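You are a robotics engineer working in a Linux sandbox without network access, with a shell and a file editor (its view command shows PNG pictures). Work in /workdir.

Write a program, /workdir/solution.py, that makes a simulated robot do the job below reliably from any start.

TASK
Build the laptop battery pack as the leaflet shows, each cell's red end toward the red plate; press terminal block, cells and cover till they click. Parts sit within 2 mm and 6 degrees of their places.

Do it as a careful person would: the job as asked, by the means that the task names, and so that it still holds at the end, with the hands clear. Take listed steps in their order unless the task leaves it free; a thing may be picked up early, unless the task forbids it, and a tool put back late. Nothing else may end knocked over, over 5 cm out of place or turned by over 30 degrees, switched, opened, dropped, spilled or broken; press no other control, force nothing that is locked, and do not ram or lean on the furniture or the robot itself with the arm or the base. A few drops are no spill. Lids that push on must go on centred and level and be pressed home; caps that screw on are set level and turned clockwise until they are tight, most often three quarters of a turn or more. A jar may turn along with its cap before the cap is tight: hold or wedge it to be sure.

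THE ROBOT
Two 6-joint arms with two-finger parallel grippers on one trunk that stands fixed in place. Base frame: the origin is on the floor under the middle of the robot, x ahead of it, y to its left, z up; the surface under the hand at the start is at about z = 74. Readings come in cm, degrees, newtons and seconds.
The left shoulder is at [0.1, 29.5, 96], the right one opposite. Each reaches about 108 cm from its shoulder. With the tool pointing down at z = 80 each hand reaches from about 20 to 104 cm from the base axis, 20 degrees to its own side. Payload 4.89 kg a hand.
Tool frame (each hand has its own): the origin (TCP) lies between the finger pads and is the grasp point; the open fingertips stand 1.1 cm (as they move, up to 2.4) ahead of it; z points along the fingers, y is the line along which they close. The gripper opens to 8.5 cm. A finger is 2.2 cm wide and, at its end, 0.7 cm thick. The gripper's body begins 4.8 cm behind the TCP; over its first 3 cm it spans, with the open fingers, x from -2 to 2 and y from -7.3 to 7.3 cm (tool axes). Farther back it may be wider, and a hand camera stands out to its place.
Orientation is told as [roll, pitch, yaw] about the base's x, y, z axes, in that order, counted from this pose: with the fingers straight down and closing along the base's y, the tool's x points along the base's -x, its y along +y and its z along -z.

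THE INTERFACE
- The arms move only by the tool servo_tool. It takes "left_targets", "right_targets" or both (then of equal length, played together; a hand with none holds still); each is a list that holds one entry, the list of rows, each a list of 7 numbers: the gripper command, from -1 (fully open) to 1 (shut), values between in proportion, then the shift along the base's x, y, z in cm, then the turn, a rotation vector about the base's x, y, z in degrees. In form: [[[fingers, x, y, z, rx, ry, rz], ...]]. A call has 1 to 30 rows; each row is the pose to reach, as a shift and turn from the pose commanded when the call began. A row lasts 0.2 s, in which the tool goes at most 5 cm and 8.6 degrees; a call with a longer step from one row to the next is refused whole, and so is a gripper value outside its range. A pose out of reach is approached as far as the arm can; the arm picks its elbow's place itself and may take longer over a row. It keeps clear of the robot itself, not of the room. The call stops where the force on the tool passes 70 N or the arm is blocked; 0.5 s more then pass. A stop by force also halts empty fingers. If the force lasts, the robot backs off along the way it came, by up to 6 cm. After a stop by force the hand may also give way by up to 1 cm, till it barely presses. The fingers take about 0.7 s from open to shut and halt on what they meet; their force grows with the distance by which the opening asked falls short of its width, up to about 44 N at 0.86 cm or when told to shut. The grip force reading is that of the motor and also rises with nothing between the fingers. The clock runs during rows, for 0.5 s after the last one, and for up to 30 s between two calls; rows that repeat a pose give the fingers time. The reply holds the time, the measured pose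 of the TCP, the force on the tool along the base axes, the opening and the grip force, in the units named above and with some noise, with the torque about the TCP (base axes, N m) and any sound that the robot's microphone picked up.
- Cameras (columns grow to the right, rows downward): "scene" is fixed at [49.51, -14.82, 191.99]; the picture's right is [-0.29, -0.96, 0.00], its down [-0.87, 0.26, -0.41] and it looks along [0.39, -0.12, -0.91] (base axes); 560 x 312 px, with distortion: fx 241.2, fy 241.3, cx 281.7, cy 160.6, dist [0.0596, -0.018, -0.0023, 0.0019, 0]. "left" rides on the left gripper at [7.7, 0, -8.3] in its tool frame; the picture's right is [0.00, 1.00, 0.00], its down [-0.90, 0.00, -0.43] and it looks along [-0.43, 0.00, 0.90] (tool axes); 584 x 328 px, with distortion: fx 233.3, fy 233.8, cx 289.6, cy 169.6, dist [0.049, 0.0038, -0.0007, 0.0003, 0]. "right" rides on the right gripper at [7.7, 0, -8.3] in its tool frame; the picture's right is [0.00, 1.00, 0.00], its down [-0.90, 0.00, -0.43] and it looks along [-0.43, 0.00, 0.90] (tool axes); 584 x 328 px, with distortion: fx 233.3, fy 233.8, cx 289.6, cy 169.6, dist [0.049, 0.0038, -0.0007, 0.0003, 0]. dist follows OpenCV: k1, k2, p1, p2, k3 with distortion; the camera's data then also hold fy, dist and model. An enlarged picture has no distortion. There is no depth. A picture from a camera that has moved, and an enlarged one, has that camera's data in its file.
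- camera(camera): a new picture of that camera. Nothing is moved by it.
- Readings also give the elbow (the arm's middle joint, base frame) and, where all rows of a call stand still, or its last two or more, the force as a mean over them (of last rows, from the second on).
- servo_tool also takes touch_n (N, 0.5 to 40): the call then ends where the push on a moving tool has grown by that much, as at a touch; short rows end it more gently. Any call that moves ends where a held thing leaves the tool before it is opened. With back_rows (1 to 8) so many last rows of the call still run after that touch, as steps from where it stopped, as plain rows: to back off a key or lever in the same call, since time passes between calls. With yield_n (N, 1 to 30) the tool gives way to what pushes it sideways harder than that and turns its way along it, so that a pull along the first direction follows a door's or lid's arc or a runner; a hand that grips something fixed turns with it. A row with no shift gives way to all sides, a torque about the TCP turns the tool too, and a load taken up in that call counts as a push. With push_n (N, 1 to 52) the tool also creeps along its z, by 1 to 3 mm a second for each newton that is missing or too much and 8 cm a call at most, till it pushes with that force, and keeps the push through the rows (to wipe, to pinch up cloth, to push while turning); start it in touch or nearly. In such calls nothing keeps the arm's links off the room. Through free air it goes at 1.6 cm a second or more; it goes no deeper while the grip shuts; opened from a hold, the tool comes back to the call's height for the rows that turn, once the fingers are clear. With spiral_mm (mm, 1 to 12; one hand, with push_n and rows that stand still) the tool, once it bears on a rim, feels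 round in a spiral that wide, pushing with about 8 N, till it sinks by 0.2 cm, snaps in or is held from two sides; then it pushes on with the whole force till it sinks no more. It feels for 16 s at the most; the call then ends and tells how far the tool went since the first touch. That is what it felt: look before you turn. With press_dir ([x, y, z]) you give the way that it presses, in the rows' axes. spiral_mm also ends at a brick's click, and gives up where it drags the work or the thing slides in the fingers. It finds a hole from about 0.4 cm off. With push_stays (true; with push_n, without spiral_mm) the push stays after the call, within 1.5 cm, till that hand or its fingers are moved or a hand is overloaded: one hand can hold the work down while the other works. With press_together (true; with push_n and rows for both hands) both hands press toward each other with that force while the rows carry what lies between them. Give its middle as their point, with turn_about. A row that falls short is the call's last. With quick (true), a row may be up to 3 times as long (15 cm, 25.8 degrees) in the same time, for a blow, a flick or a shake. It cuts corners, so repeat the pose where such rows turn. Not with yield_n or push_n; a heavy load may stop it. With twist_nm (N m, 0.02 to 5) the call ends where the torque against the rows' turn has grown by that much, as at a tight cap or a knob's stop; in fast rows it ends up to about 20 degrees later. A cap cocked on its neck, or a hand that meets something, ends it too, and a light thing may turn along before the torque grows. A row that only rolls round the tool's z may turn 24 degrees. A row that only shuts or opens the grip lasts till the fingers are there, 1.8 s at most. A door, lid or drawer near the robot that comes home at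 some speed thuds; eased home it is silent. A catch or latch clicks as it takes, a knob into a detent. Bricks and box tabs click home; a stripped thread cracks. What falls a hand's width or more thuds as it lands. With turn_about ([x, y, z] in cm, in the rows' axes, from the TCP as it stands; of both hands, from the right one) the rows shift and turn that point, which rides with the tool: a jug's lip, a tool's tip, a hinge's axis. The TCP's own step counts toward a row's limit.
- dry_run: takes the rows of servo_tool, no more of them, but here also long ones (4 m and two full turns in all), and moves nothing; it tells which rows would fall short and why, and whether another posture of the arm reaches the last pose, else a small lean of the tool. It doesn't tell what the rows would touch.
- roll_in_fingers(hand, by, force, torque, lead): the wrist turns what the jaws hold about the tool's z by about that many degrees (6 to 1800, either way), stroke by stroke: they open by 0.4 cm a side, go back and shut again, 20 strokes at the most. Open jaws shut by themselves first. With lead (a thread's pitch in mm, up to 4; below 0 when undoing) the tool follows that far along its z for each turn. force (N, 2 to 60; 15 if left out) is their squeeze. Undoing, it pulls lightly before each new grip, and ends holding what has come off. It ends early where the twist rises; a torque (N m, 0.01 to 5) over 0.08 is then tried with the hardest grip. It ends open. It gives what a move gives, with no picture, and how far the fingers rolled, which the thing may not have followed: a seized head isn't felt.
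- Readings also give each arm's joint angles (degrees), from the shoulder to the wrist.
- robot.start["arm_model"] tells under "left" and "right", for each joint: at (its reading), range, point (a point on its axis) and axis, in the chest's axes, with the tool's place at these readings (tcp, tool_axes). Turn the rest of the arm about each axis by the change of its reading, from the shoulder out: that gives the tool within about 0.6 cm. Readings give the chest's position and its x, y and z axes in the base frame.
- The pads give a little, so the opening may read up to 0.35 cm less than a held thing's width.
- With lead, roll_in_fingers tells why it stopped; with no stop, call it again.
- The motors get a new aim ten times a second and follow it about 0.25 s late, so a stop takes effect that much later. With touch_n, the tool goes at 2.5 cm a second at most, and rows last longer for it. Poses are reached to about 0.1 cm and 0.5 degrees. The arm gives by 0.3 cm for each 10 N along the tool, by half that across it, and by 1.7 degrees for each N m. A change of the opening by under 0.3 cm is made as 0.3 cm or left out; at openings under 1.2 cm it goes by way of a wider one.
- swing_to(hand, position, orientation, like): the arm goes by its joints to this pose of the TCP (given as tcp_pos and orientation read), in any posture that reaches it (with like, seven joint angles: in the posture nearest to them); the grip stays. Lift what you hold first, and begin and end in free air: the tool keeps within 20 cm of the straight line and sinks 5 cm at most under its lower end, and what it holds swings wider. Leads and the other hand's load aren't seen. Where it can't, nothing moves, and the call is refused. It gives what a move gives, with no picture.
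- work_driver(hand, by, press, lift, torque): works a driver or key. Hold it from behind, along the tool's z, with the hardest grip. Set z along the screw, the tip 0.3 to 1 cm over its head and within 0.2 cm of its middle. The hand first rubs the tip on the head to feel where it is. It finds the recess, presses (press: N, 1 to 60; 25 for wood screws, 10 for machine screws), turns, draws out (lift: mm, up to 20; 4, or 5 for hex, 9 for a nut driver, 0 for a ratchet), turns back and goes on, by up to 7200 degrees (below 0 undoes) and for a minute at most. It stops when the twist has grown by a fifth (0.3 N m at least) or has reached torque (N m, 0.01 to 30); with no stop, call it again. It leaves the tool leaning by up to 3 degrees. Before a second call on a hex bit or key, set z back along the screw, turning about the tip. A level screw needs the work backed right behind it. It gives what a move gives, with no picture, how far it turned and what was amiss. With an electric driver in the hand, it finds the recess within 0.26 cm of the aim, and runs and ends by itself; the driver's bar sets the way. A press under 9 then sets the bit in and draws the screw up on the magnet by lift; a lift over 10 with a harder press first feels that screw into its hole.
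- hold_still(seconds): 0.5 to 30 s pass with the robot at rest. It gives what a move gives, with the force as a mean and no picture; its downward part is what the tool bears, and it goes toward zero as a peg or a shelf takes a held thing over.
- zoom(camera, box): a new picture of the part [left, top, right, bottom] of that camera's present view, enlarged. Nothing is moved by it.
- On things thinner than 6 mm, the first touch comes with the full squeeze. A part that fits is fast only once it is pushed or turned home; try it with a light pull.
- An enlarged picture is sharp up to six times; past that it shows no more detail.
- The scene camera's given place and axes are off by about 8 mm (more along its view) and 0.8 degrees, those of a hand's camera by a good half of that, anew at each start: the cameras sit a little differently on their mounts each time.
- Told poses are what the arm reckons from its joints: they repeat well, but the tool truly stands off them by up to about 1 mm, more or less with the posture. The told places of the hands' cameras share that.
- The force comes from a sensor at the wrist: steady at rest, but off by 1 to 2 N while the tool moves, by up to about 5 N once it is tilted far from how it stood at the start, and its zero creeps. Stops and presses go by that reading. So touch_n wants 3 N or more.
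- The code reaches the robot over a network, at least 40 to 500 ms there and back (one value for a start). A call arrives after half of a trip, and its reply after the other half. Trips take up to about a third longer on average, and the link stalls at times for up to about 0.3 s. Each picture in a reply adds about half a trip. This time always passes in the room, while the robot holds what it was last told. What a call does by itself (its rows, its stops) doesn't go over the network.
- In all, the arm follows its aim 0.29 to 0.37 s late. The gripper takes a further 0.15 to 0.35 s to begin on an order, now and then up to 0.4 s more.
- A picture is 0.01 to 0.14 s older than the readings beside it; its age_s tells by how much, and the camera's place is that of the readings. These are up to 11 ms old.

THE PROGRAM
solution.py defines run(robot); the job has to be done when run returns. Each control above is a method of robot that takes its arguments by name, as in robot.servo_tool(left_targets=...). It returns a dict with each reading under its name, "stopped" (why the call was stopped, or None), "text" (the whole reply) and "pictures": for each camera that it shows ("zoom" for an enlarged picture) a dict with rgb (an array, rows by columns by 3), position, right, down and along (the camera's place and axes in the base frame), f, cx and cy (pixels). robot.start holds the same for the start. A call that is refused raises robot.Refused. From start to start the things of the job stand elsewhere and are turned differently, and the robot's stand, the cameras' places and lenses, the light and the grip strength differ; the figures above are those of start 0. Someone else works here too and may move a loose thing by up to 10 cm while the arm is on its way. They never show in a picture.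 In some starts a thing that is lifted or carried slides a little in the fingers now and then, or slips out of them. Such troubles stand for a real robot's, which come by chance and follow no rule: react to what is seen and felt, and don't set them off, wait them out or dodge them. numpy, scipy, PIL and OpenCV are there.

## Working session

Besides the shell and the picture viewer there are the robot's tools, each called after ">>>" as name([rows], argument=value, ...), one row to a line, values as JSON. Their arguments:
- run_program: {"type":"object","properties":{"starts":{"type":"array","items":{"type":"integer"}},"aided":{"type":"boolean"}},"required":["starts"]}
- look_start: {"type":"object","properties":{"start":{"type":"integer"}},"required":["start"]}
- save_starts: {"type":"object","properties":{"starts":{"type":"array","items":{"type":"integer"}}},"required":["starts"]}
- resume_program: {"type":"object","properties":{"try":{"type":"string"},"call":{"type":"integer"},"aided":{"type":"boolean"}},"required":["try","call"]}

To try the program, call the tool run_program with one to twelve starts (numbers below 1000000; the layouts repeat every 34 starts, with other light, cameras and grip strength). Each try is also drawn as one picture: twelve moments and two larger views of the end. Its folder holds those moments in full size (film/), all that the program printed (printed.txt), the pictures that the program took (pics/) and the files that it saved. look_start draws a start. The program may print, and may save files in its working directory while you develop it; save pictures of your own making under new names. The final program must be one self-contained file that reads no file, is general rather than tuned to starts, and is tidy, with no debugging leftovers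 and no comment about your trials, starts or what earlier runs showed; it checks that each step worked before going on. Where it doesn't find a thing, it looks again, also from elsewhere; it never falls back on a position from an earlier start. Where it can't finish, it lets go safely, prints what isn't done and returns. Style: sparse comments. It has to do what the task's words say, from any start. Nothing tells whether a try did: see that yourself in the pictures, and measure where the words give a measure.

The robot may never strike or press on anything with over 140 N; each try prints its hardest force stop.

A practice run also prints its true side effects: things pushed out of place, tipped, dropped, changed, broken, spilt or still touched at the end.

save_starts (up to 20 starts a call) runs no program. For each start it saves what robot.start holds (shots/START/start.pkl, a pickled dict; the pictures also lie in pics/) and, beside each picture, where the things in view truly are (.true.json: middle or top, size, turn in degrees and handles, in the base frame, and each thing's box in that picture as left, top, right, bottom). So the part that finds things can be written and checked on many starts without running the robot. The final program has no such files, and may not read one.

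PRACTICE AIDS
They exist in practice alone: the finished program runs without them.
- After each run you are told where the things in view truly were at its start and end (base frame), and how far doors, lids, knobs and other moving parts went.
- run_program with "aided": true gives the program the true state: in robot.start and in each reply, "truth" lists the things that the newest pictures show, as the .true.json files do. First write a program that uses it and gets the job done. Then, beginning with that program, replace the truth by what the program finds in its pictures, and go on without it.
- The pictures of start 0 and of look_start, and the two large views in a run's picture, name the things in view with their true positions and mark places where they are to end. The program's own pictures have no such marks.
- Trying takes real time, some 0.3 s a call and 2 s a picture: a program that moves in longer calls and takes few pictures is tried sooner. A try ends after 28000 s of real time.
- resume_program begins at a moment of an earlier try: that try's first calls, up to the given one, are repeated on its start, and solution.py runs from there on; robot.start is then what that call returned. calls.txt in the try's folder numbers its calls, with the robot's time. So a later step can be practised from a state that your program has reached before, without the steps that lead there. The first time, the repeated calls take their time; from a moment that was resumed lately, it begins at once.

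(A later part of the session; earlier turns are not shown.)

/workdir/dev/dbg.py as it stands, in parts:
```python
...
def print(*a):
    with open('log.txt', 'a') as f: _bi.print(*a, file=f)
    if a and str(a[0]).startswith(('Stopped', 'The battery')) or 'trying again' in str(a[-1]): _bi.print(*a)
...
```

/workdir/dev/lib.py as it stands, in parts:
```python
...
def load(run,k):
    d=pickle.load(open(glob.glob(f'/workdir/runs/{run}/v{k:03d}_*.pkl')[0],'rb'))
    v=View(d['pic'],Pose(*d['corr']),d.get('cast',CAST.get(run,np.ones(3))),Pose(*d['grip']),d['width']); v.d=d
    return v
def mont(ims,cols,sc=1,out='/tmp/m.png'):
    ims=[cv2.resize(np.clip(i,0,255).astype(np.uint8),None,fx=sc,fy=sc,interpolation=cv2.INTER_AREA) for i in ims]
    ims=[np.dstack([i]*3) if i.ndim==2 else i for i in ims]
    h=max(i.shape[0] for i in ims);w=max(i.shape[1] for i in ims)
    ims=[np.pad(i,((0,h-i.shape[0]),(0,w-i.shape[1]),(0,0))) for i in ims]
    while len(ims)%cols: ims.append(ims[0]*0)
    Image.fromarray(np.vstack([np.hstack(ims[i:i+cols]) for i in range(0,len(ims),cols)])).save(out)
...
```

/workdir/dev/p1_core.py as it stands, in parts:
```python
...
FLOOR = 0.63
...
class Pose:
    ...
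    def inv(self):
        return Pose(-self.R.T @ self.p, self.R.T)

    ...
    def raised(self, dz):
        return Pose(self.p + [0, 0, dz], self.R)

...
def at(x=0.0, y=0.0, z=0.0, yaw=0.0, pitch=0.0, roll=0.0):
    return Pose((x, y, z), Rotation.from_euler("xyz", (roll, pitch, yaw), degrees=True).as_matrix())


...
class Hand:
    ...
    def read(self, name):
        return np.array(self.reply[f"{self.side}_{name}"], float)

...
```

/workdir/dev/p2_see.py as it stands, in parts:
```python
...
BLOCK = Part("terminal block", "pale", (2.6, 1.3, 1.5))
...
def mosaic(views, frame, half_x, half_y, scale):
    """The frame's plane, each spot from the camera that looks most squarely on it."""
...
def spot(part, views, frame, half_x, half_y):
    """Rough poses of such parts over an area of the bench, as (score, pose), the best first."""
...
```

>>> run_program(starts=[0,5], aided=true)

```text
start 0: the program ran to its end; ended at 475 s after 280 calls; force stops 0; side effects: none; picture: runs/013_start0/film.png
truly, at the start (base frame, cm): blue minus plate middle [73.9, -8.3, 75.4], turned -87.0 degrees; yellow link plate middle [74.2, -14.7, 75.4], turned -87.0 degrees; yellow link plate middle [73.8, -5.1, 75.4], turned -87.0 degrees; red plus plate middle [74.1, -11.5, 75.4], turned -87.0 degrees; protection board middle [73.7, -1.9, 75.3], turned 3.0 degrees; white terminal block middle [76.5, 3.9, 74.7], turned -22.0 degrees; lithium cell middle [62.2, -39.7, 74.9], turned 87.0 degrees; lithium cell middle [70.8, -22.1, 74.9], turned 50.0 degrees; lithium cell middle [71.0, -36.4, 75.4], turned 6.0 degrees; lithium cell middle [92.5, -44.0, 74.9], turned -167.0 degrees; lithium cell middle [73.6, -58.1, 74.9], turned -32.0 degrees; lithium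 cell middle [76.7, -42.4, 75.3], turned -173.0 degrees; battery pack cover middle [92.0, -15.5, 74.6], turned -91.0 degrees; laptop drive middle [32.0, -60.0, 90.3], turned -83.0 degrees; wireless card middle [48.0, -73.0, 90.1], turned -83.0 degrees; cell cradle middle [71.2, -38.0, 74.5], turned -84.0 degrees
truly, at the end (base frame, cm): blue minus plate middle [73.9, -8.3, 75.4], turned -87.0 degrees; yellow link plate middle [74.2, -14.7, 75.4], turned -87.0 degrees; yellow link plate middle [73.8, -5.1, 75.4], turned -87.0 degrees; red plus plate middle [74.1, -11.5, 75.4], turned -87.0 degrees; protection board middle [73.7, -1.9, 75.3], turned 3.0 degrees; white terminal block middle [76.5, 3.9, 74.7], turned -22.0 degrees; lithium cell middle [62.2, -39.7, 74.9], turned 87.0 degrees; lithium cell middle [66.7, -7.9, 74.9], turned 90.0 degrees; lithium cell middle [71.0, -36.4, 75.4], turned 6.0 degrees; lithium cell middle [92.5, -44.0, 74.9], turned -167.0 degrees; lithium cell middle [74.0, -54.3, 74.9], turned -105.0 degrees; lithium cell middle [76.7, -42.4, 75.3], turned -173.0 degrees; battery pack cover middle [92.0, -15.5, 74.6], turned -91.0 degrees; slotted parts stand middle [73.9, -8.3, 74.5], turned -87.0 degrees; battery pack shell middle [82.5, -23.0, 75.2], turned -90.0 degrees; cell cradle middle [71.2, -38.0, 74.5], turned -84.0 degrees

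start 5: the program ran to its end; ended at 412 s after 276 calls; force stops 0; side effects: none; picture: runs/013_start5/film.png
truly, at the start (base frame, cm): blue minus plate middle [56.5, -17.6, 75.4], turned -105.0 degrees; yellow link plate middle [54.8, -23.8, 75.4], turned -105.0 degrees; yellow link plate middle [57.3, -14.5, 75.4], turned -105.0 degrees; red plus plate middle [55.6, -20.7, 75.4], turned -105.0 degrees; protection board middle [58.2, -11.4, 75.3], turned -15.0 degrees; white terminal block middle [84.9, -37.6, 74.7], turned -158.0 degrees; lithium cell middle [56.7, -31.2, 74.9], turned -116.0 degrees; lithium cell middle [47.3, -30.5, 74.9], turned -144.0 degrees; lithium cell middle [48.0, -41.9, 74.9], turned -102.0 degrees; lithium cell middle [67.2, -57.2, 74.9], turned -9.0 degrees; lithium cell middle [77.0, -48.1, 74.9], turned 61.0 degrees; lithium cell middle [61.5, -66.0, 74.9], turned -55.0 degrees; battery pack cover middle [75.0, -16.4, 74.6], turned -92.0 degrees; cell cradle middle [55.0, -46.0, 74.5], turned -90.0 degrees; slotted parts stand middle [56.5, -17.6, 74.5], turned -105.0 degrees; battery pack shell middle [67.5, -33.0, 75.2], turned -90.0 degrees
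truly, at the end (base frame, cm): blue minus plate middle [56.5, -17.6, 75.4], turned -105.0 degrees; yellow link plate middle [54.8, -23.8, 75.4], turned -105.0 degrees; yellow link plate middle [57.3, -14.5, 75.4], turned -105.0 degrees; red plus plate middle [55.6, -20.7, 75.4], turned -105.0 degrees; protection board middle [58.2, -11.4, 75.3], turned -15.0 degrees; white terminal block middle [84.9, -37.6, 74.7], turned -158.0 degrees; lithium cell middle [56.7, -31.2, 74.9], turned -116.0 degrees; lithium cell middle [47.3, -30.5, 74.9], turned -144.0 degrees; lithium cell middle [48.0, -41.9, 74.9], turned -102.0 degrees; lithium cell middle [75.0, -39.3, 74.9], turned -90.0 degrees; lithium cell middle [77.0, -48.1, 74.9], turned 61.0 degrees; battery pack cover middle [75.0, -16.4, 74.6], turned -92.0 degrees; battery pack shell middle [67.5, -33.0, 75.2], turned -90.0 degrees; battery leaflet middle [98.7, -31.8, 87.3], turned -90.0 degrees; cell cradle middle [55.0, -46.0, 74.5], turned -90.0 degrees; slotted parts stand middle [56.5, -17.6, 74.5], turned -105.0 degrees
```

```bash
cd /workdir/runs; for s in 0 5; do echo == $s; grep -v -E "rec[0-9]|hold|survey|aside" 013_start$s/log.txt | sed 's/true-est//; s/the commanded pose.*//' | cut -c1-110 | awk '/taken/{printf "\n"} {printf "%s |", $0}' | sed 's/  */ /g; s/ v[0-9]*//g; s/yaw/y/g; s/tilt/t/g'; echo; done
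```

```text
== 0
 press 4 z 3.42 [-0.9 -0.1 4. ] [ 0. -0.02 0. ] |shell (82.05 -22.01 74.86 | 0.0 0.0 -89.9) corr (-0.03 0.07 0.51 | -0.6 -0.0 -0.1) cast [0.97 1. 1. ] [(arr |
[81] taken 1.82 | [82] w 1.82 [-0.08 0.01 -0.19] y -0.3 t 1 | [85] w 1.82 [-0.08 -0. -0.2 ] y -0.3 t 1 | [87] w 1.82 [-0.05 0.06 -0.12] y -0.2 t 1 | [89] w 1.82 [-0.04 0. -0.2 ] y -0.3 t 1 |
[116] taken 1.82 | [117] w 1.82 [-0.01 -0.07 -0.16] y 0.0 t 13 | [118] w 1.82 [ 0.01 -0.07 -0.11] y 0.0 t 13 | [121] w 1.82 [ 0. -0.01 -0.12] y -0.2 t 13 | [123] w 1.82 [ 0.01 -0.06 -0.15] y -0.0 t 13 |
[148] taken 1.82 | [149] w 1.82 [-0.04 -0.09 -0.13] y -0.2 t 5 | [150] w 1.82 [-0.06 -0.11 -0.17] y -0.2 t 5 | [153] w 1.82 [-0.08 -0.01 -0.17] y -0.3 t 4 | [155] w 1.82 [-0.02 -0.08 -0.14] y 0.6 t 5 |
[180] taken 1.82 | [181] w 1.82 [-0.04 -0.07 -0.21] y -0.5 t 5 | [182] w 1.82 [-0.03 -0.04 -0.2 ] y -0.5 t 5 | [185] w 1.82 [ 0.02 -0.07 -0.12] y -0.4 t 5 | [187] w 1.82 [-0.04 -0.06 -0.17] y -0.3 t 5 |
[212] taken 1.82 | [213] w 1.82 [-0.06 -0.07 -0.14] y -0.4 t 7 | [215] w 1.82 [-0.05 -0.07 -0.11] y -0.4 t 7 | [217] w 1.82 [-0.14 -0.03 -0.14] y -0.4 t 6 | [219] w 1.82 [-0.04 -0.04 -0.15] y -0.5 t 7 |
[244] taken 1.82 | [245] w 1.82 [-0.01 -0.04 -0.13] y -0.0 t 4 | [247] w 1.82 [ 0.01 -0.11 -0.2 ] y -0.0 t 4 | [249] w 1.82 [ 0.07 -0.06 -0.14] y -0.1 t 4 | [251] w 1.82 [ 0.01 -0. -0.17] y -0.0 t 5 |[277] TROUBLE Dropped() w 0.00 | ! [278] stopped in row 3 (right hand): the held thing left the tool; |
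[316] taken 1.82 | [317] w 1.82 [ 0.05 -0.1 -0.23] y -0.2 t 7 | [318] w 1.82 [ 0.05 -0.07 -0.23] y -0.2 t 7 | [321] w 1.82 [-0.01 -0.05 -0.16] y -0.2 t 7 | [323] w 1.82 [ 0.01 -0.05 -0.36] y -0.2 t 8 |
[348] taken 1.82 | [349] w 1.82 [-0.06 -0.1 -0.15] y -0.1 t 6 | [350] w 1.82 [-0.04 -0.09 -0.16] y -0.2 t 6 | [353] w 1.82 [ 0.04 -0.12 -0.2 ] y 0.6 t 6 | ! [355] stopped in row 6 (right hand): the held thing left the tool; |[355] TROUBLE Dropped() w 0.00 |
[396] taken 1.82 | [398] w 1.82 [-0.05 0.06 -0.08] y 0.5 t 1 | [399] w 1.82 [-0.07 0.04 -0.14] y 0.5 t 1 | [401] w 1.82 [-0.03 -0.02 -0.12] y 0.2 t 1 | [404] w 1.82 [-0.02 0.01 -0.06] y -0.3 t 1 |
[434] taken 1.82 | [435] w 1.82 [ 0.05 0.02 -0.17] y 0.2 t 6 | [437] w 1.82 [ 0.02 0.03 -0.17] y 0.2 t 6 | [439] w 1.82 [ 0. 0.02 -0.12] y -0.1 t 6 | [441] w 1.82 [ 0.02 0.05 -0.17] y 0.1 t 6 |[471] TROUBLE Dropped() w 0.00 | ! [472] stopped in row 3 (right hand): the held thing left the tool; |
== 5
 press 4 z 3.28 [-1. -0.4 5.2] [0.05 0.04 0.01] |shell (67.06 -32.05 74.72 | 0.0 0.0 -90.0) corr (-0.20 -0.16 -0.01 | 0.4 0.5 -0.6) cast [1.02 1. 0.92] [(arr |
[80] taken 1.79 | [81] w 1.79 [ 0. 0.01 -0.13] y 0.1 t 1 | [82] w 1.79 [-0.03 0. -0.14] y -0.0 t 1 | [85] w 1.79 [ 0. 0.06 -0.15] y -0.0 t 2 | [87] w 1.79 [-0.02 0.03 -0.04] y 0.0 t 1 |
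[113] taken 1.79 | [114] w 1.79 [ 0. -0.06 0.01] y 0.1 t 6 | [115] w 1.79 [-0.03 -0.06 0.02] y 0.1 t 6 | [118] w 1.79 [ 0.02 -0.06 -0.03] y -0.3 t 6 | [120] w 1.79 [-0.04 -0.04 -0.05] y -0.2 t 6 |
[140] taken 1.79 | [142] w 1.79 [-0.06 -0.06 -0.04] y 0.5 t 8 | [143] w 1.79 [-0.1 -0.05 -0.03] y 0.5 t 8 | [146] w 1.79 [-0.04 -0.09 -0.07] y 0.3 t 8 | [148] w 1.79 [-0.02 -0. -0.12] y 0.2 t 8 |
[169] taken 1.79 | [170] w 1.79 [-0.02 -0.05 -0.04] y 0.4 t 8 | [171] w 1.79 [-0.02 0.02 -0.04] y 0.4 t 8 | [174] w 1.79 [-0.03 -0.02 -0.01] y 0.2 t 8 | [176] w 1.79 [-0.02 -0.09 0.01] y 0.2 t 8 |
[196] taken 1.79 | [198] w 1.79 [ 0.05 -0.04 -0.03] y 0.4 t 8 | [199] w 1.79 [ 0.01 -0.09 -0.09] y 0.4 t 8 | [201] w 1.79 [ 0.05 -0.02 -0.01] y 0.4 t 8 | [204] w 1.79 [-0.06 -0.07 -0.1 ] y -0.3 t 8 |
[224] taken 1.79 | [225] w 1.79 [-0.01 -0.06 -0.07] y 0.3 t 6 | [227] w 1.79 [-0.05 -0.03 0.01] y 0.3 t 6 | [229] w 1.79 [-0.05 -0.02 -0.05] y -0.0 t 6 | [231] w 1.79 [0.02 0.03 0.02] y 0.1 t 6 |
[252] taken 1.79 | [253] w 1.79 [-0.03 -0.06 -0.07] y -0.4 t 8 | [255] w 1.79 [-0.07 -0.04 -0.07] y -0.4 t 8 | [257] w 1.79 [-0.02 -0.06 -0.01] y 0.4 t 8 | [259] w 1.79 [-0.07 -0.04 -0.01] y -0.5 t 7 |
[280] taken 1.79 | [281] w 1.79 [ 0.01 -0.05 -0.01] y 0.1 t 8 | [283] w 1.79 [0.01 0.02 0.04] y 0.0 t 8 | [285] w 1.79 [ 0.05 -0.1 0.04] y -0.2 t 7 | [287] w 1.79 [-0.02 0.01 -0.03] y -0.2 t 7 |
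[308] taken 1.79 | [309] w 1.79 [ 0.08 -0.06 0.08] y 0.0 t 7 | [310] w 1.79 [ 0.02 -0.07 0.02] y 0.0 t 7 | [313] w 1.79 [ 0.05 -0.04 0.1 ] y -0.1 t 7 | [315] w 1.79 [ 0.03 -0.09 0.09] y -0.3 t 7 |
[336] taken 1.79 | [337] w 1.79 [ 0.01 -0.01 0.1 ] y -0.3 t 8 | [339] w 1.79 [-0.04 -0.06 0.09] y -0.3 t 8 | [341] w 1.79 [ 0.01 -0.08 0.03] y 0.3 t 8 | [343] w 1.79 [ 0.05 -0.03 0.01] y -0.3 t 8 |
[364] taken 1.79 | [365] w 1.79 [-0.04 -0.06 0.03] y 0.3 t 6 | [367] w 1.79 [ 0.02 -0. 0.03] y 0.2 t 6 | [369] w 1.79 [-0.04 -0.01 -0.08] y 0.3 t 6 | [371] w 1.79 [-0.01 0.03 -0.1 ] y 0.2 t 6 |
[393] taken 1.79 | [394] w 1.79 [-0.03 -0. -0.06] y -0.2 t 7 | [395] w 1.79 [-0.02 0.01 -0.05] y -0.2 t 7 | [398] w 1.79 [ 0. -0.05 -0.04] y -0.3 t 7 | [400] w 1.79 [-0.02 -0.06 -0.05] y 0.0 t 7 |
```

```bash
cd /workdir/runs; grep -E "TROUBLE|rec1|aside|survey" 013_start0/log.txt | cut -c1-130 | tail -22; cd ../dev; cat > t_x.py <<'EOF'
exec(open('/workdir/dev/lib.py').read())
run='013_start0'; last=None
for f in sorted(glob.glob(f'/workdir/runs/{run}/v*.pkl')):
    d=pickle.load(open(f,'rb'))
    if d['t']<240: continue
    c=[(np.array(t['centre']),t['yaw']) for t in d['truth'] if 'lithium' in t['name']]
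    fixed=np.array([[62.2,-39.7],[71,-36.4],[92.5,-44],[76.7,-42.4]])
    c=[(p,y) for p,y in c if np.linalg.norm(fixed-p[:2],axis=1).min()>.5]
    print(int(d['t']),f.split('/')[-1][:-4],np.round(d['grip'][0],1),c)
EOF
python3 t_x.py | sed 's/array//g' | cut -c1-150 | awk 'NR>3' | head -50
```

```text
[163 v32]  aside (27.00 -1.00 0.28 | 0.0 0.0 -0.0)
[165 v33]  rec1 (27.02 -0.93 0.26 | 0.0 0.9 -0.2) 0.94 true-est [-0.03 -0.06 -0.22] yaw 0.1 tilt 6
[195 v38]  aside (20.75 3.75 0.28 | -0.0 0.0 -0.0)
[202 v39]  rec1 (20.72 3.81 0.26 | 0.0 0.7 0.5) 0.93 true-est [-0.02  0.01 -0.22] yaw -0.6 tilt 6
[227 v44]  aside (27.25 -1.00 0.28 | -0.0 0.0 -0.0)
[229 v45]  rec1 (27.27 -1.02 0.27 | -0.0 0.8 -0.4) 0.94 true-est [ 0.02 -0.06 -0.23] yaw 0.3 tilt 6
[260 v50]  aside (20.75 3.75 0.28 | 0.0 0.0 -0.0)
[267 v51]  rec1 (20.74 3.83 0.25 | 0.0 0.7 0.3) 0.88 true-est [ 0.06 -0.01 -0.21] yaw -0.4 tilt 6
[277 v52] TROUBLE Dropped() w 0.00
[288 v56] survey plus:0.65,0.40 minu:0.84 link:0.80,0.60 prot:0.82,0.27 term:0.84,0.83 cell:1.00,0.99,0.99,0.98,0.97,0.94,0.51 cov
[306 v57]  rec1 (20.74 3.83 0.24 | 0.0 1.1 1.3) 0.91 true-est [-0.04 -0.   -0.21] yaw -0.3 tilt 6
[331 v62]  aside (27.25 -1.00 0.28 | -0.0 0.0 -0.0)
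[333 v63]  rec1 (27.25 -1.00 0.26 | 0.0 0.9 -0.3) 0.94 true-est [-0.05 -0.09 -0.22] yaw 0.3 tilt 6
[355 v67] TROUBLE Dropped() w 0.00
[367 v71] survey plus:0.68,0.39 minu:0.83 link:0.80,0.62 prot:0.79,0.23 term:0.86,0.82 cell:0.99,0.99,0.98,0.98,0.98,0.96,0.25 cov
[381 v72]  rec1 (27.28 -0.96 0.29 | 0.0 -0.5 -14.0) 0.99 true-est [-0.08 -0.05 -0.25] yaw -0.1 tilt 5
[387 v74]  rec1 (0.19 -11.23 0.30 | 0.0 0.5 140.8) 0.86 true-est [ 0.07  0.09 -0.26] yaw -0.8 tilt 0
[412 v79]  aside (-7.00 -14.75 0.28 | 0.0 0.0 180.0)
[419 v80]  rec1 (-7.01 -14.67 0.25 | 0.0 -0.6 179.6) 1.00 true-est [ 0.02  0.07 -0.22] yaw 0.3 tilt 5
[449 v85]  aside (-14.00 -15.25 0.28 | 0.0 0.0 180.0)
[456 v86]  rec1 (-14.05 -15.23 0.24 | 0.0 -0.6 179.4) 1.00 true-est [ 0.07  0.1  -0.21] yaw 0.5 tilt 6
[471 v87] TROUBLE Dropped() w 0.00
251 v050_run [ 81.1 -49.3  79.5] [(([ 70.8, -22.1,  74.9]), 50.0), (([ 81.1, -49.3,  77.7]), -90.0)]
266 v051_approach [ 76.8 -44.8  83.8] [(([ 70.8, -22.1,  74.9]), 50.0), (([ 85.9, -42.8,  74.9]), -90.0)]
268 v052_approach [ 85.9 -42.8  80.2] [(([ 70.8, -22.1,  74.9]), 50.0), (([ 85.9, -42.8,  74.9]), -90.0)]
281 v053_survey [ 73.6 -43.  100.9] [(([ 70.8, -22.1,  74.9]), 50.0), (([ 85.9, -42.7,  74.9]), -89.0)]
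283 v054_survey [ 85.2 -42.9 100.9] [(([ 70.8, -22.1,  74.9]), 50.0), (([ 85.9, -42.7,  74.9]), -89.0)]
286 v055_survey [ 79.4 -11.3 100.9] [(([ 70.8, -22.1,  74.9]), 50.0), (([ 85.9, -42.7,  74.9]), -89.0)]
288 v056_survey [ 73.6  -5.  101. ] [(([ 70.8, -22.1,  74.9]), 50.0), (([ 85.9, -42.7,  74.9]), -89.0)]
305 v057_approach [ 76.8 -43.4  83.9] [(([ 70.8, -22.1,  74.9]), 50.0), (([ 85.9, -42.7,  74.9]), -89.0)]
308 v058_approach [ 85.9 -41.7  80.2] [(([ 70.8, -22.1,  74.9]), 50.0), (([ 85.9, -42.7,  74.9]), -89.0)]
316 v059_run [ 85.9 -41.7  79.4] [(([ 70.8, -22.1,  74.9]), 50.0), (([ 85.8, -42.8,  77.6]), -89.0)]
318 v060_run [ 85.8 -41.7  80.4] [(([ 70.8, -22.1,  74.9]), 50.0), (([ 85.8, -42.8,  78.6]), -89.0)]
320 v061_run [ 85.8 -41.7  80.4] [(([ 70.8, -22.1,  74.9]), 50.0), (([ 86.5, -42.5,  78.7]), -49.0)]
323 v062_run [ 85.9 -41.8  79.4] [(([ 70.8, -22.1,  74.9]), 50.0), (([ 85.9, -42.8,  77.5]), -89.0)]
333 v063_approach [ 90.  -51.2  83.8] [(([ 70.8, -22.1,  74.9]), 50.0), (([ 81. , -49.2,  74.9]), -90.0)]
340 v064_approach [ 81.1 -49.3  80.2] [(([ 70.8, -22.1,  74.9]), 50.0), (([ 81. , -49.2,  74.9]), -90.0)]
348 v065_run [ 81.1 -49.3  79.4] [(([ 70.8, -22.1,  74.9]), 50.0), (([ 81. , -49.2,  77.6]), -90.0)]
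350 v066_run [ 81.1 -49.3  80.4] [(([ 70.8, -22.1,  74.9]), 50.0), (([ 81. , -49.2,  78.6]), -90.0)]
352 v067_run [ 81.1 -49.3  80.5] [(([ 70.8, -22.1,  74.9]), 50.0), (([ 81. , -49.2,  78.6]), -129.0)]
360 v068_survey [ 73.6 -42.9 101. ] [(([ 70.8, -22.1,  74.9]), 50.0), (([ 81.1, -49.2,  74.9]), -104.0)]
362 v069_survey [ 85.2 -42.8 100.9] [(([ 70.8, -22.1,  74.9]), 50.0), (([ 81.1, -49.2,  74.9]), -104.0)]
365 v070_survey [ 79.4 -11.2 100.9] [(([ 70.8, -22.1,  74.9]), 50.0), (([ 81.1, -49.2,  74.9]), -104.0)]
367 v071_survey [ 73.6  -5.  101. ] [(([ 70.8, -22.1,  74.9]), 50.0), (([ 81.1, -49.2,  74.9]), -104.0)]
381 v072_approach [ 72.5 -45.9  83.8] [(([ 70.8, -22.1,  74.9]), 50.0), (([ 81.1, -49.2,  74.9]), -104.0)]
383 v073_approach [ 81.1 -49.2  80.2] [(([ 70.8, -22.1,  74.9]), 50.0), (([ 74. , -54.3,  74.9]), -105.0)]
386 v074_approach [ 78.9 -26.4  83.7] [(([ 70.8, -22.1,  74.9]), 50.0), (([ 74. , -54.3,  74.9]), -105.0)]
389 v075_approach [ 70.9 -22.2  80.3] [(([ 70.8, -22.1,  74.9]), 50.0), (([ 74. , -54.3,  74.9]), -105.0)]
397 v076_run [ 70.9 -22.1  79.4] [(([ 70.8, -22.1,  77.6]), 51.0), (([ 74. , -54.3,  74.9]), -105.0)]
399 v077_run [ 70.8 -22.   80.4] [(([ 70.7, -22.1,  78.6]), 51.0), (([ 74. , -54.3,  74.9]), -105.0)]
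401 v078_run [ 70.9 -22.1  80.4] [(([ 70.8, -22.1,  78.6]), 11.0), (([ 74. , -54.3,  74.9]), -105.0)]
403 v079_run [ 70.8 -22.1  79.4] [(([ 70.8, -22.1,  77.6]), 50.0), (([ 74. , -54.3,  74.9]), -105.0)]
419 v080_approach [ 76.3 -17.   83.7] [(([ 67.3, -15. ,  74.9]), 90.0), (([ 74. , -54.3,  74.9]), -105.0)]
426 v081_approach [ 67.4 -15.1  80.2] [(([ 67.3, -15. ,  74.9]), 90.0), (([ 74. , -54.3,  74.9]), -105.0)]
435 v082_run [ 67.3 -15.   79.5] [(([ 67.3, -15. ,  77.6]), 90.0), (([ 74. , -54.3,  74.9]), -105.0)]
436 v083_run [ 68.  -15.   80.5] [(([ 68. , -15. ,  78.6]), 90.0), (([ 74. , -54.3,  74.9]), -105.0)]
438 v084_run [ 68.  -15.   80.4] [(([ 68. , -15. ,  78.6]), 50.0), (([ 74. , -54.3,  74.9]), -105.0)]
441 v085_run [ 67.4 -15.   79.5] [(([ 67.3, -15. ,  77.6]), 90.0), (([ 74. , -54.3,  74.9]), -105.0)]
456 v086_approach [ 75.8 -10.1  83.7] [(([66.7, -7.9, 74.9]), 90.0), (([ 74. , -54.3,  74.9]), -105.0)]
463 v087_approach [66.8 -8.  80.2] [(([66.7, -7.9, 74.9]), 90.0), (([ 74. , -54.3,  74.9]), -105.0)]
```

```bash
cd /workdir/dev; ls ../runs/012_start8/*.pkl | sed 's/.*\///; s/.pkl//' | sed -n 15,40p | tr '\n' ' '; cat > t_x.py <<'EOF'
exec(open('/workdir/dev/lib.py').read())
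mont([load('012_start8',k).d['pic']['rgb'] for k in (15,16,25,30,31,34)],3,0.8)
EOF
python3 t_x.py
```

```text
v015_approach v016_approach v017_approach v018_insert v019_sits v020_approach v021_approach v022_approach v023_insert v024_sits v025_approach v026_approach v027_approach v028_insert v029_sits v030_approach v031_approach v032_approach v033_insert v034_sits v035_approach v036_approach v037_approach v038_insert v039_sits v040_approach 
```

View /tmp/m.png

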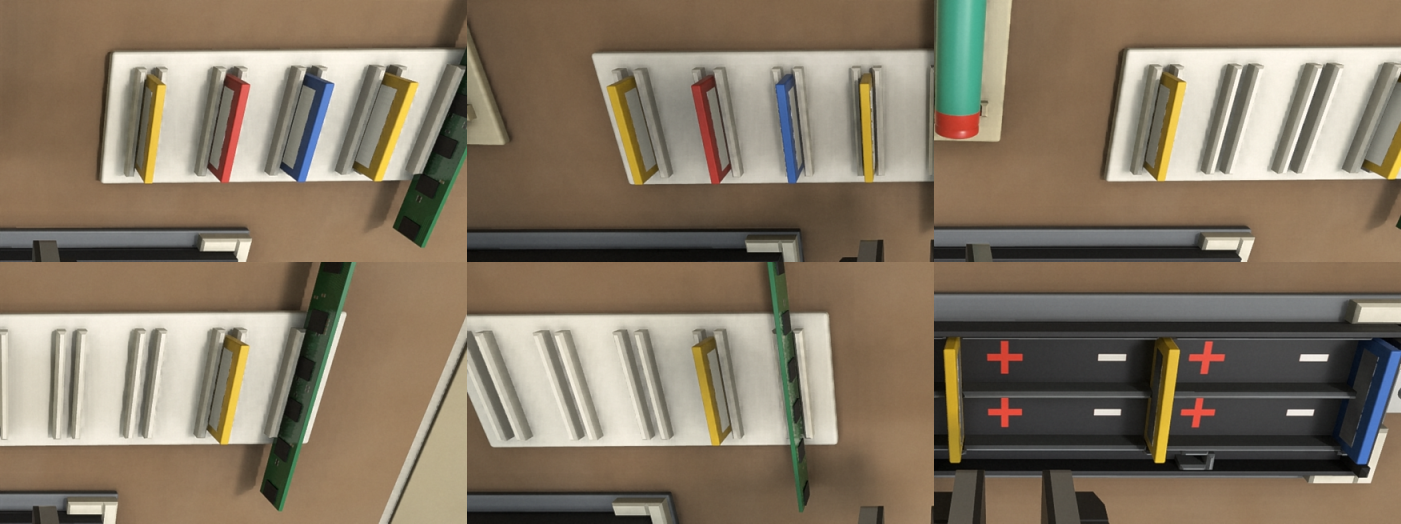

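```bash
cd /workdir/dev; cat > t_x.py <<'EOF'
exec(open('/workdir/dev/lib.py').read())
run='012_start0'
ims=[]
for ks in ((11,12,13,14),(41,42,43,44),(52,53,54,55)):
    V=[load(run,k) for k in ks]; shell=Pose(*V[0].d['extra']['shell'])
    fr=shell@at(6,-1.5,-FLOOR)
    print([( '%.2f'%s,np.round((shell.inv()@p).p[:2],1).tolist()) for s,p in spot(BLOCK,V,fr,38,21.5)])
    ims.append(mosaic(V,fr.raised(1.4),38,21.5,9)[0][::-1])
mont(ims[:2],2,1)
EOF
python3 t_x.py
```

```text
[('0.81', [-12.6, 18.9]), ('0.79', [-4.4, 8.6]), ('0.78', [-9.7, 19.1]), ('0.76', [3.6, 9.5]), ('0.76', [-25.9, -5.8]), ('0.63', [-12.3, -0.4]), ('0.61', [14.6, -0.2]), ('0.60', [-4.7, 10.9]), ('0.57', [-12.3, 10.6]), ('0.55', [-9.7, 10.5]), ('0.54', [14.4, 1.4]), ('0.53', [21.6, 12.2]), ('0.53', [-21.0, -10.1]), ('0.52', [-18.4, -10.4])]
[('0.85', [-4.3, 8.6]), ('0.81', [-12.3, 18.9]), ('0.80', [-9.4, 19.1]), ('0.78', [3.4, 9.5]), ('0.72', [-5.9, 18.8]), ('0.72', [-26.0, -5.8]), ('0.63', [-4.6, 10.8]), ('0.63', [-12.4, -0.5]), ('0.59', [14.6, -0.2]), ('0.54', [14.4, 1.4]), ('0.54', [-12.1, 10.6]), ('0.53', [-9.7, 10.5]), ('0.50', [21.6, 12.1]), ('0.50', [13.1, -2.6])]
[('0.75', [-26.0, -5.8]), ('0.73', [-16.7, 18.8]), ('0.68', [3.6, 9.5]), ('0.64', [-12.4, -0.6]), ('0.63', [-13.1, 18.9]), ('0.62', [-14.7, 8.4]), ('0.62', [-3.9, 18.9]), ('0.59', [14.3, -0.2]), ('0.58', [-10.4, 18.8]), ('0.56', [-7.6, 18.8]), ('0.51', [-14.4, 11.4]), ('0.51', [-14.7, 18.8]), ('0.49', [-11.1, -2.8]), ('0.48', [-0.7, -10.6])]
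```

View /tmp/m.png

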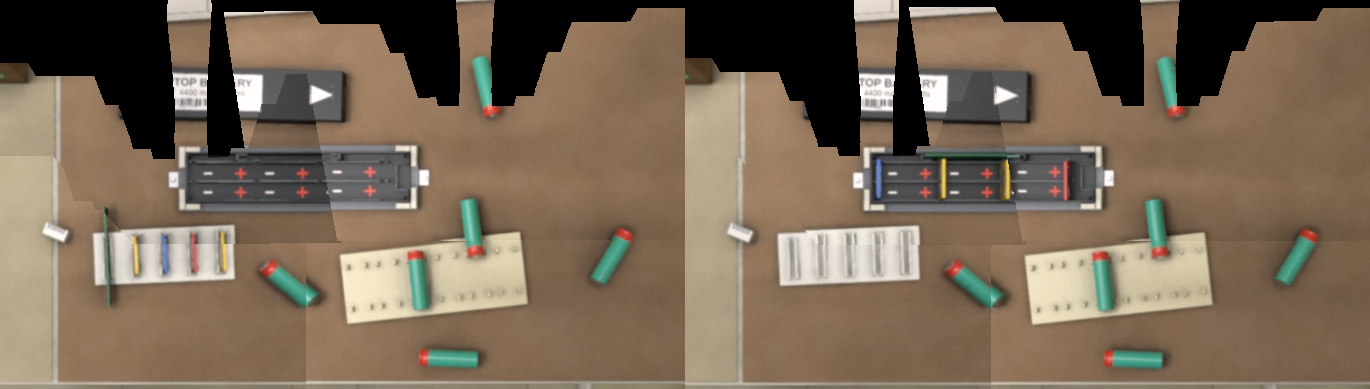

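```bash
cd /workdir/runs; grep -B4 -A4 "it sank" 012_start13/log.txt 012_start8/log.txt | sed 's/^012_//; s/log.txt.//; s/the commanded pose is now the measured one//' | cut -c1-330
```

```text
start13/[122 v27]  rec3 (-16.66 -10.43 0.72 | -0.6 -0.2 97.0) 0.75 true-est [-0.04 -0.04 -0.07] yaw 0.1 tilt 0
start13/[122 v27]  hold (-0.00 -0.00 2.55 | 0.0 0.0 0.0) open 1.74 True yaw 7
start13/[130 v27]  taken 0.40
start13/[134 v28]  inhand (-0.00 0.07 0.00 | -0.0 -0.0 0.1) true-est [-0.05 -0.01 -0.07] yaw -0.1 tilt 3
start13/      ! [142] stopped in row 3 (right hand): it sank and bears again, or is held from two sides;  ['the right tool went since the first touch: [0.05, 0.1, -0.71]']
start13/[142 v28]  lower True (0.02 0.09 0.01 | 0.2 -0.1 -0.1) [0.  0.3 1. ]
start13/[147 v29]  sits True (-0.03 -0.00 0.00 | 0.8 -0.0 -0.3) 0.77 true-est [-0.02 -0.01 -0.1 ] yaw 0.2 tilt 0
start13/[147 v29] ===== 3 link plate
start13/[149 v30]  rec1 (-7.43 -9.20 0.69 | 22.8 -11.6 90.4) 0.85 true-est [-0.11 -0.35  0.13] yaw 6.8 tilt 0
--
start13/[277 v60]  rec2 (15.74 10.78 0.03 | 0.4 -0.2 -74.1) 1.13 true-est [ 0.04  0.02 -0.08] yaw 0.2 tilt 0
start13/[277 v60]  hold (0.00 0.00 2.66 | 0.0 0.0 90.0) open 4.00 True yaw -74
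start13/[284 v60]  taken 2.60
start13/[292 v61]  inhand (0.00 0.04 0.03 | -4.0 0.0 -0.0) true-est [-0.02 -0.02  0.01] yaw 0.0 tilt 1
start13/      ! [306] stopped in row 3 (right hand): it sank and bears again, or is held from two sides;  ['the right tool went since the first touch: [-0.05, 0.1, -0.32]']
start13/[306 v61]  lower True (0.14 0.02 0.02 | 0.2 0.7 -0.7) [-0.3 -0.3  2.2]
start13/      ! [316]  ['heard: snap']
start13/      press 26 z 3.76 [-3.   0.5 25.6] [0.03 0.18 0.04]
start13/[317 v61]  pressed -0.13
--
start8/[232 v41]  rec2 (6.00 6.69 0.06 | -0.4 0.3 -135.9) 1.11 true-est [-0.1   0.06 -0.01] yaw -0.3 tilt 0
start8/[232 v41]  hold (0.00 0.00 2.66 | 0.0 0.0 -90.0) open 4.00 True yaw 44
start8/[240 v41]  taken 2.59
start8/[247 v42]  inhand (-0.03 0.01 -0.01 | 0.0 -0.0 0.0) true-est [ 0.07 -0.01  0.11] yaw -0.2 tilt 2
start8/      ! [263] stopped in row 3 (right hand): it sank and bears again, or is held from two sides;  ['the right tool went since the first touch: [0.05, -0.22, -0.35]']
start8/[263 v42]  lower True (0.19 0.03 0.03 | -0.4 -0.3 0.3) [-1.2  0.9  1.1]
start8/      ! [272]  ['heard: snap']
start8/      press 26 z 3.78 [-7.4  0.4 26.1] [-0.11  0.16  0.  ]
start8/[274 v42]  pressed -0.11
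```

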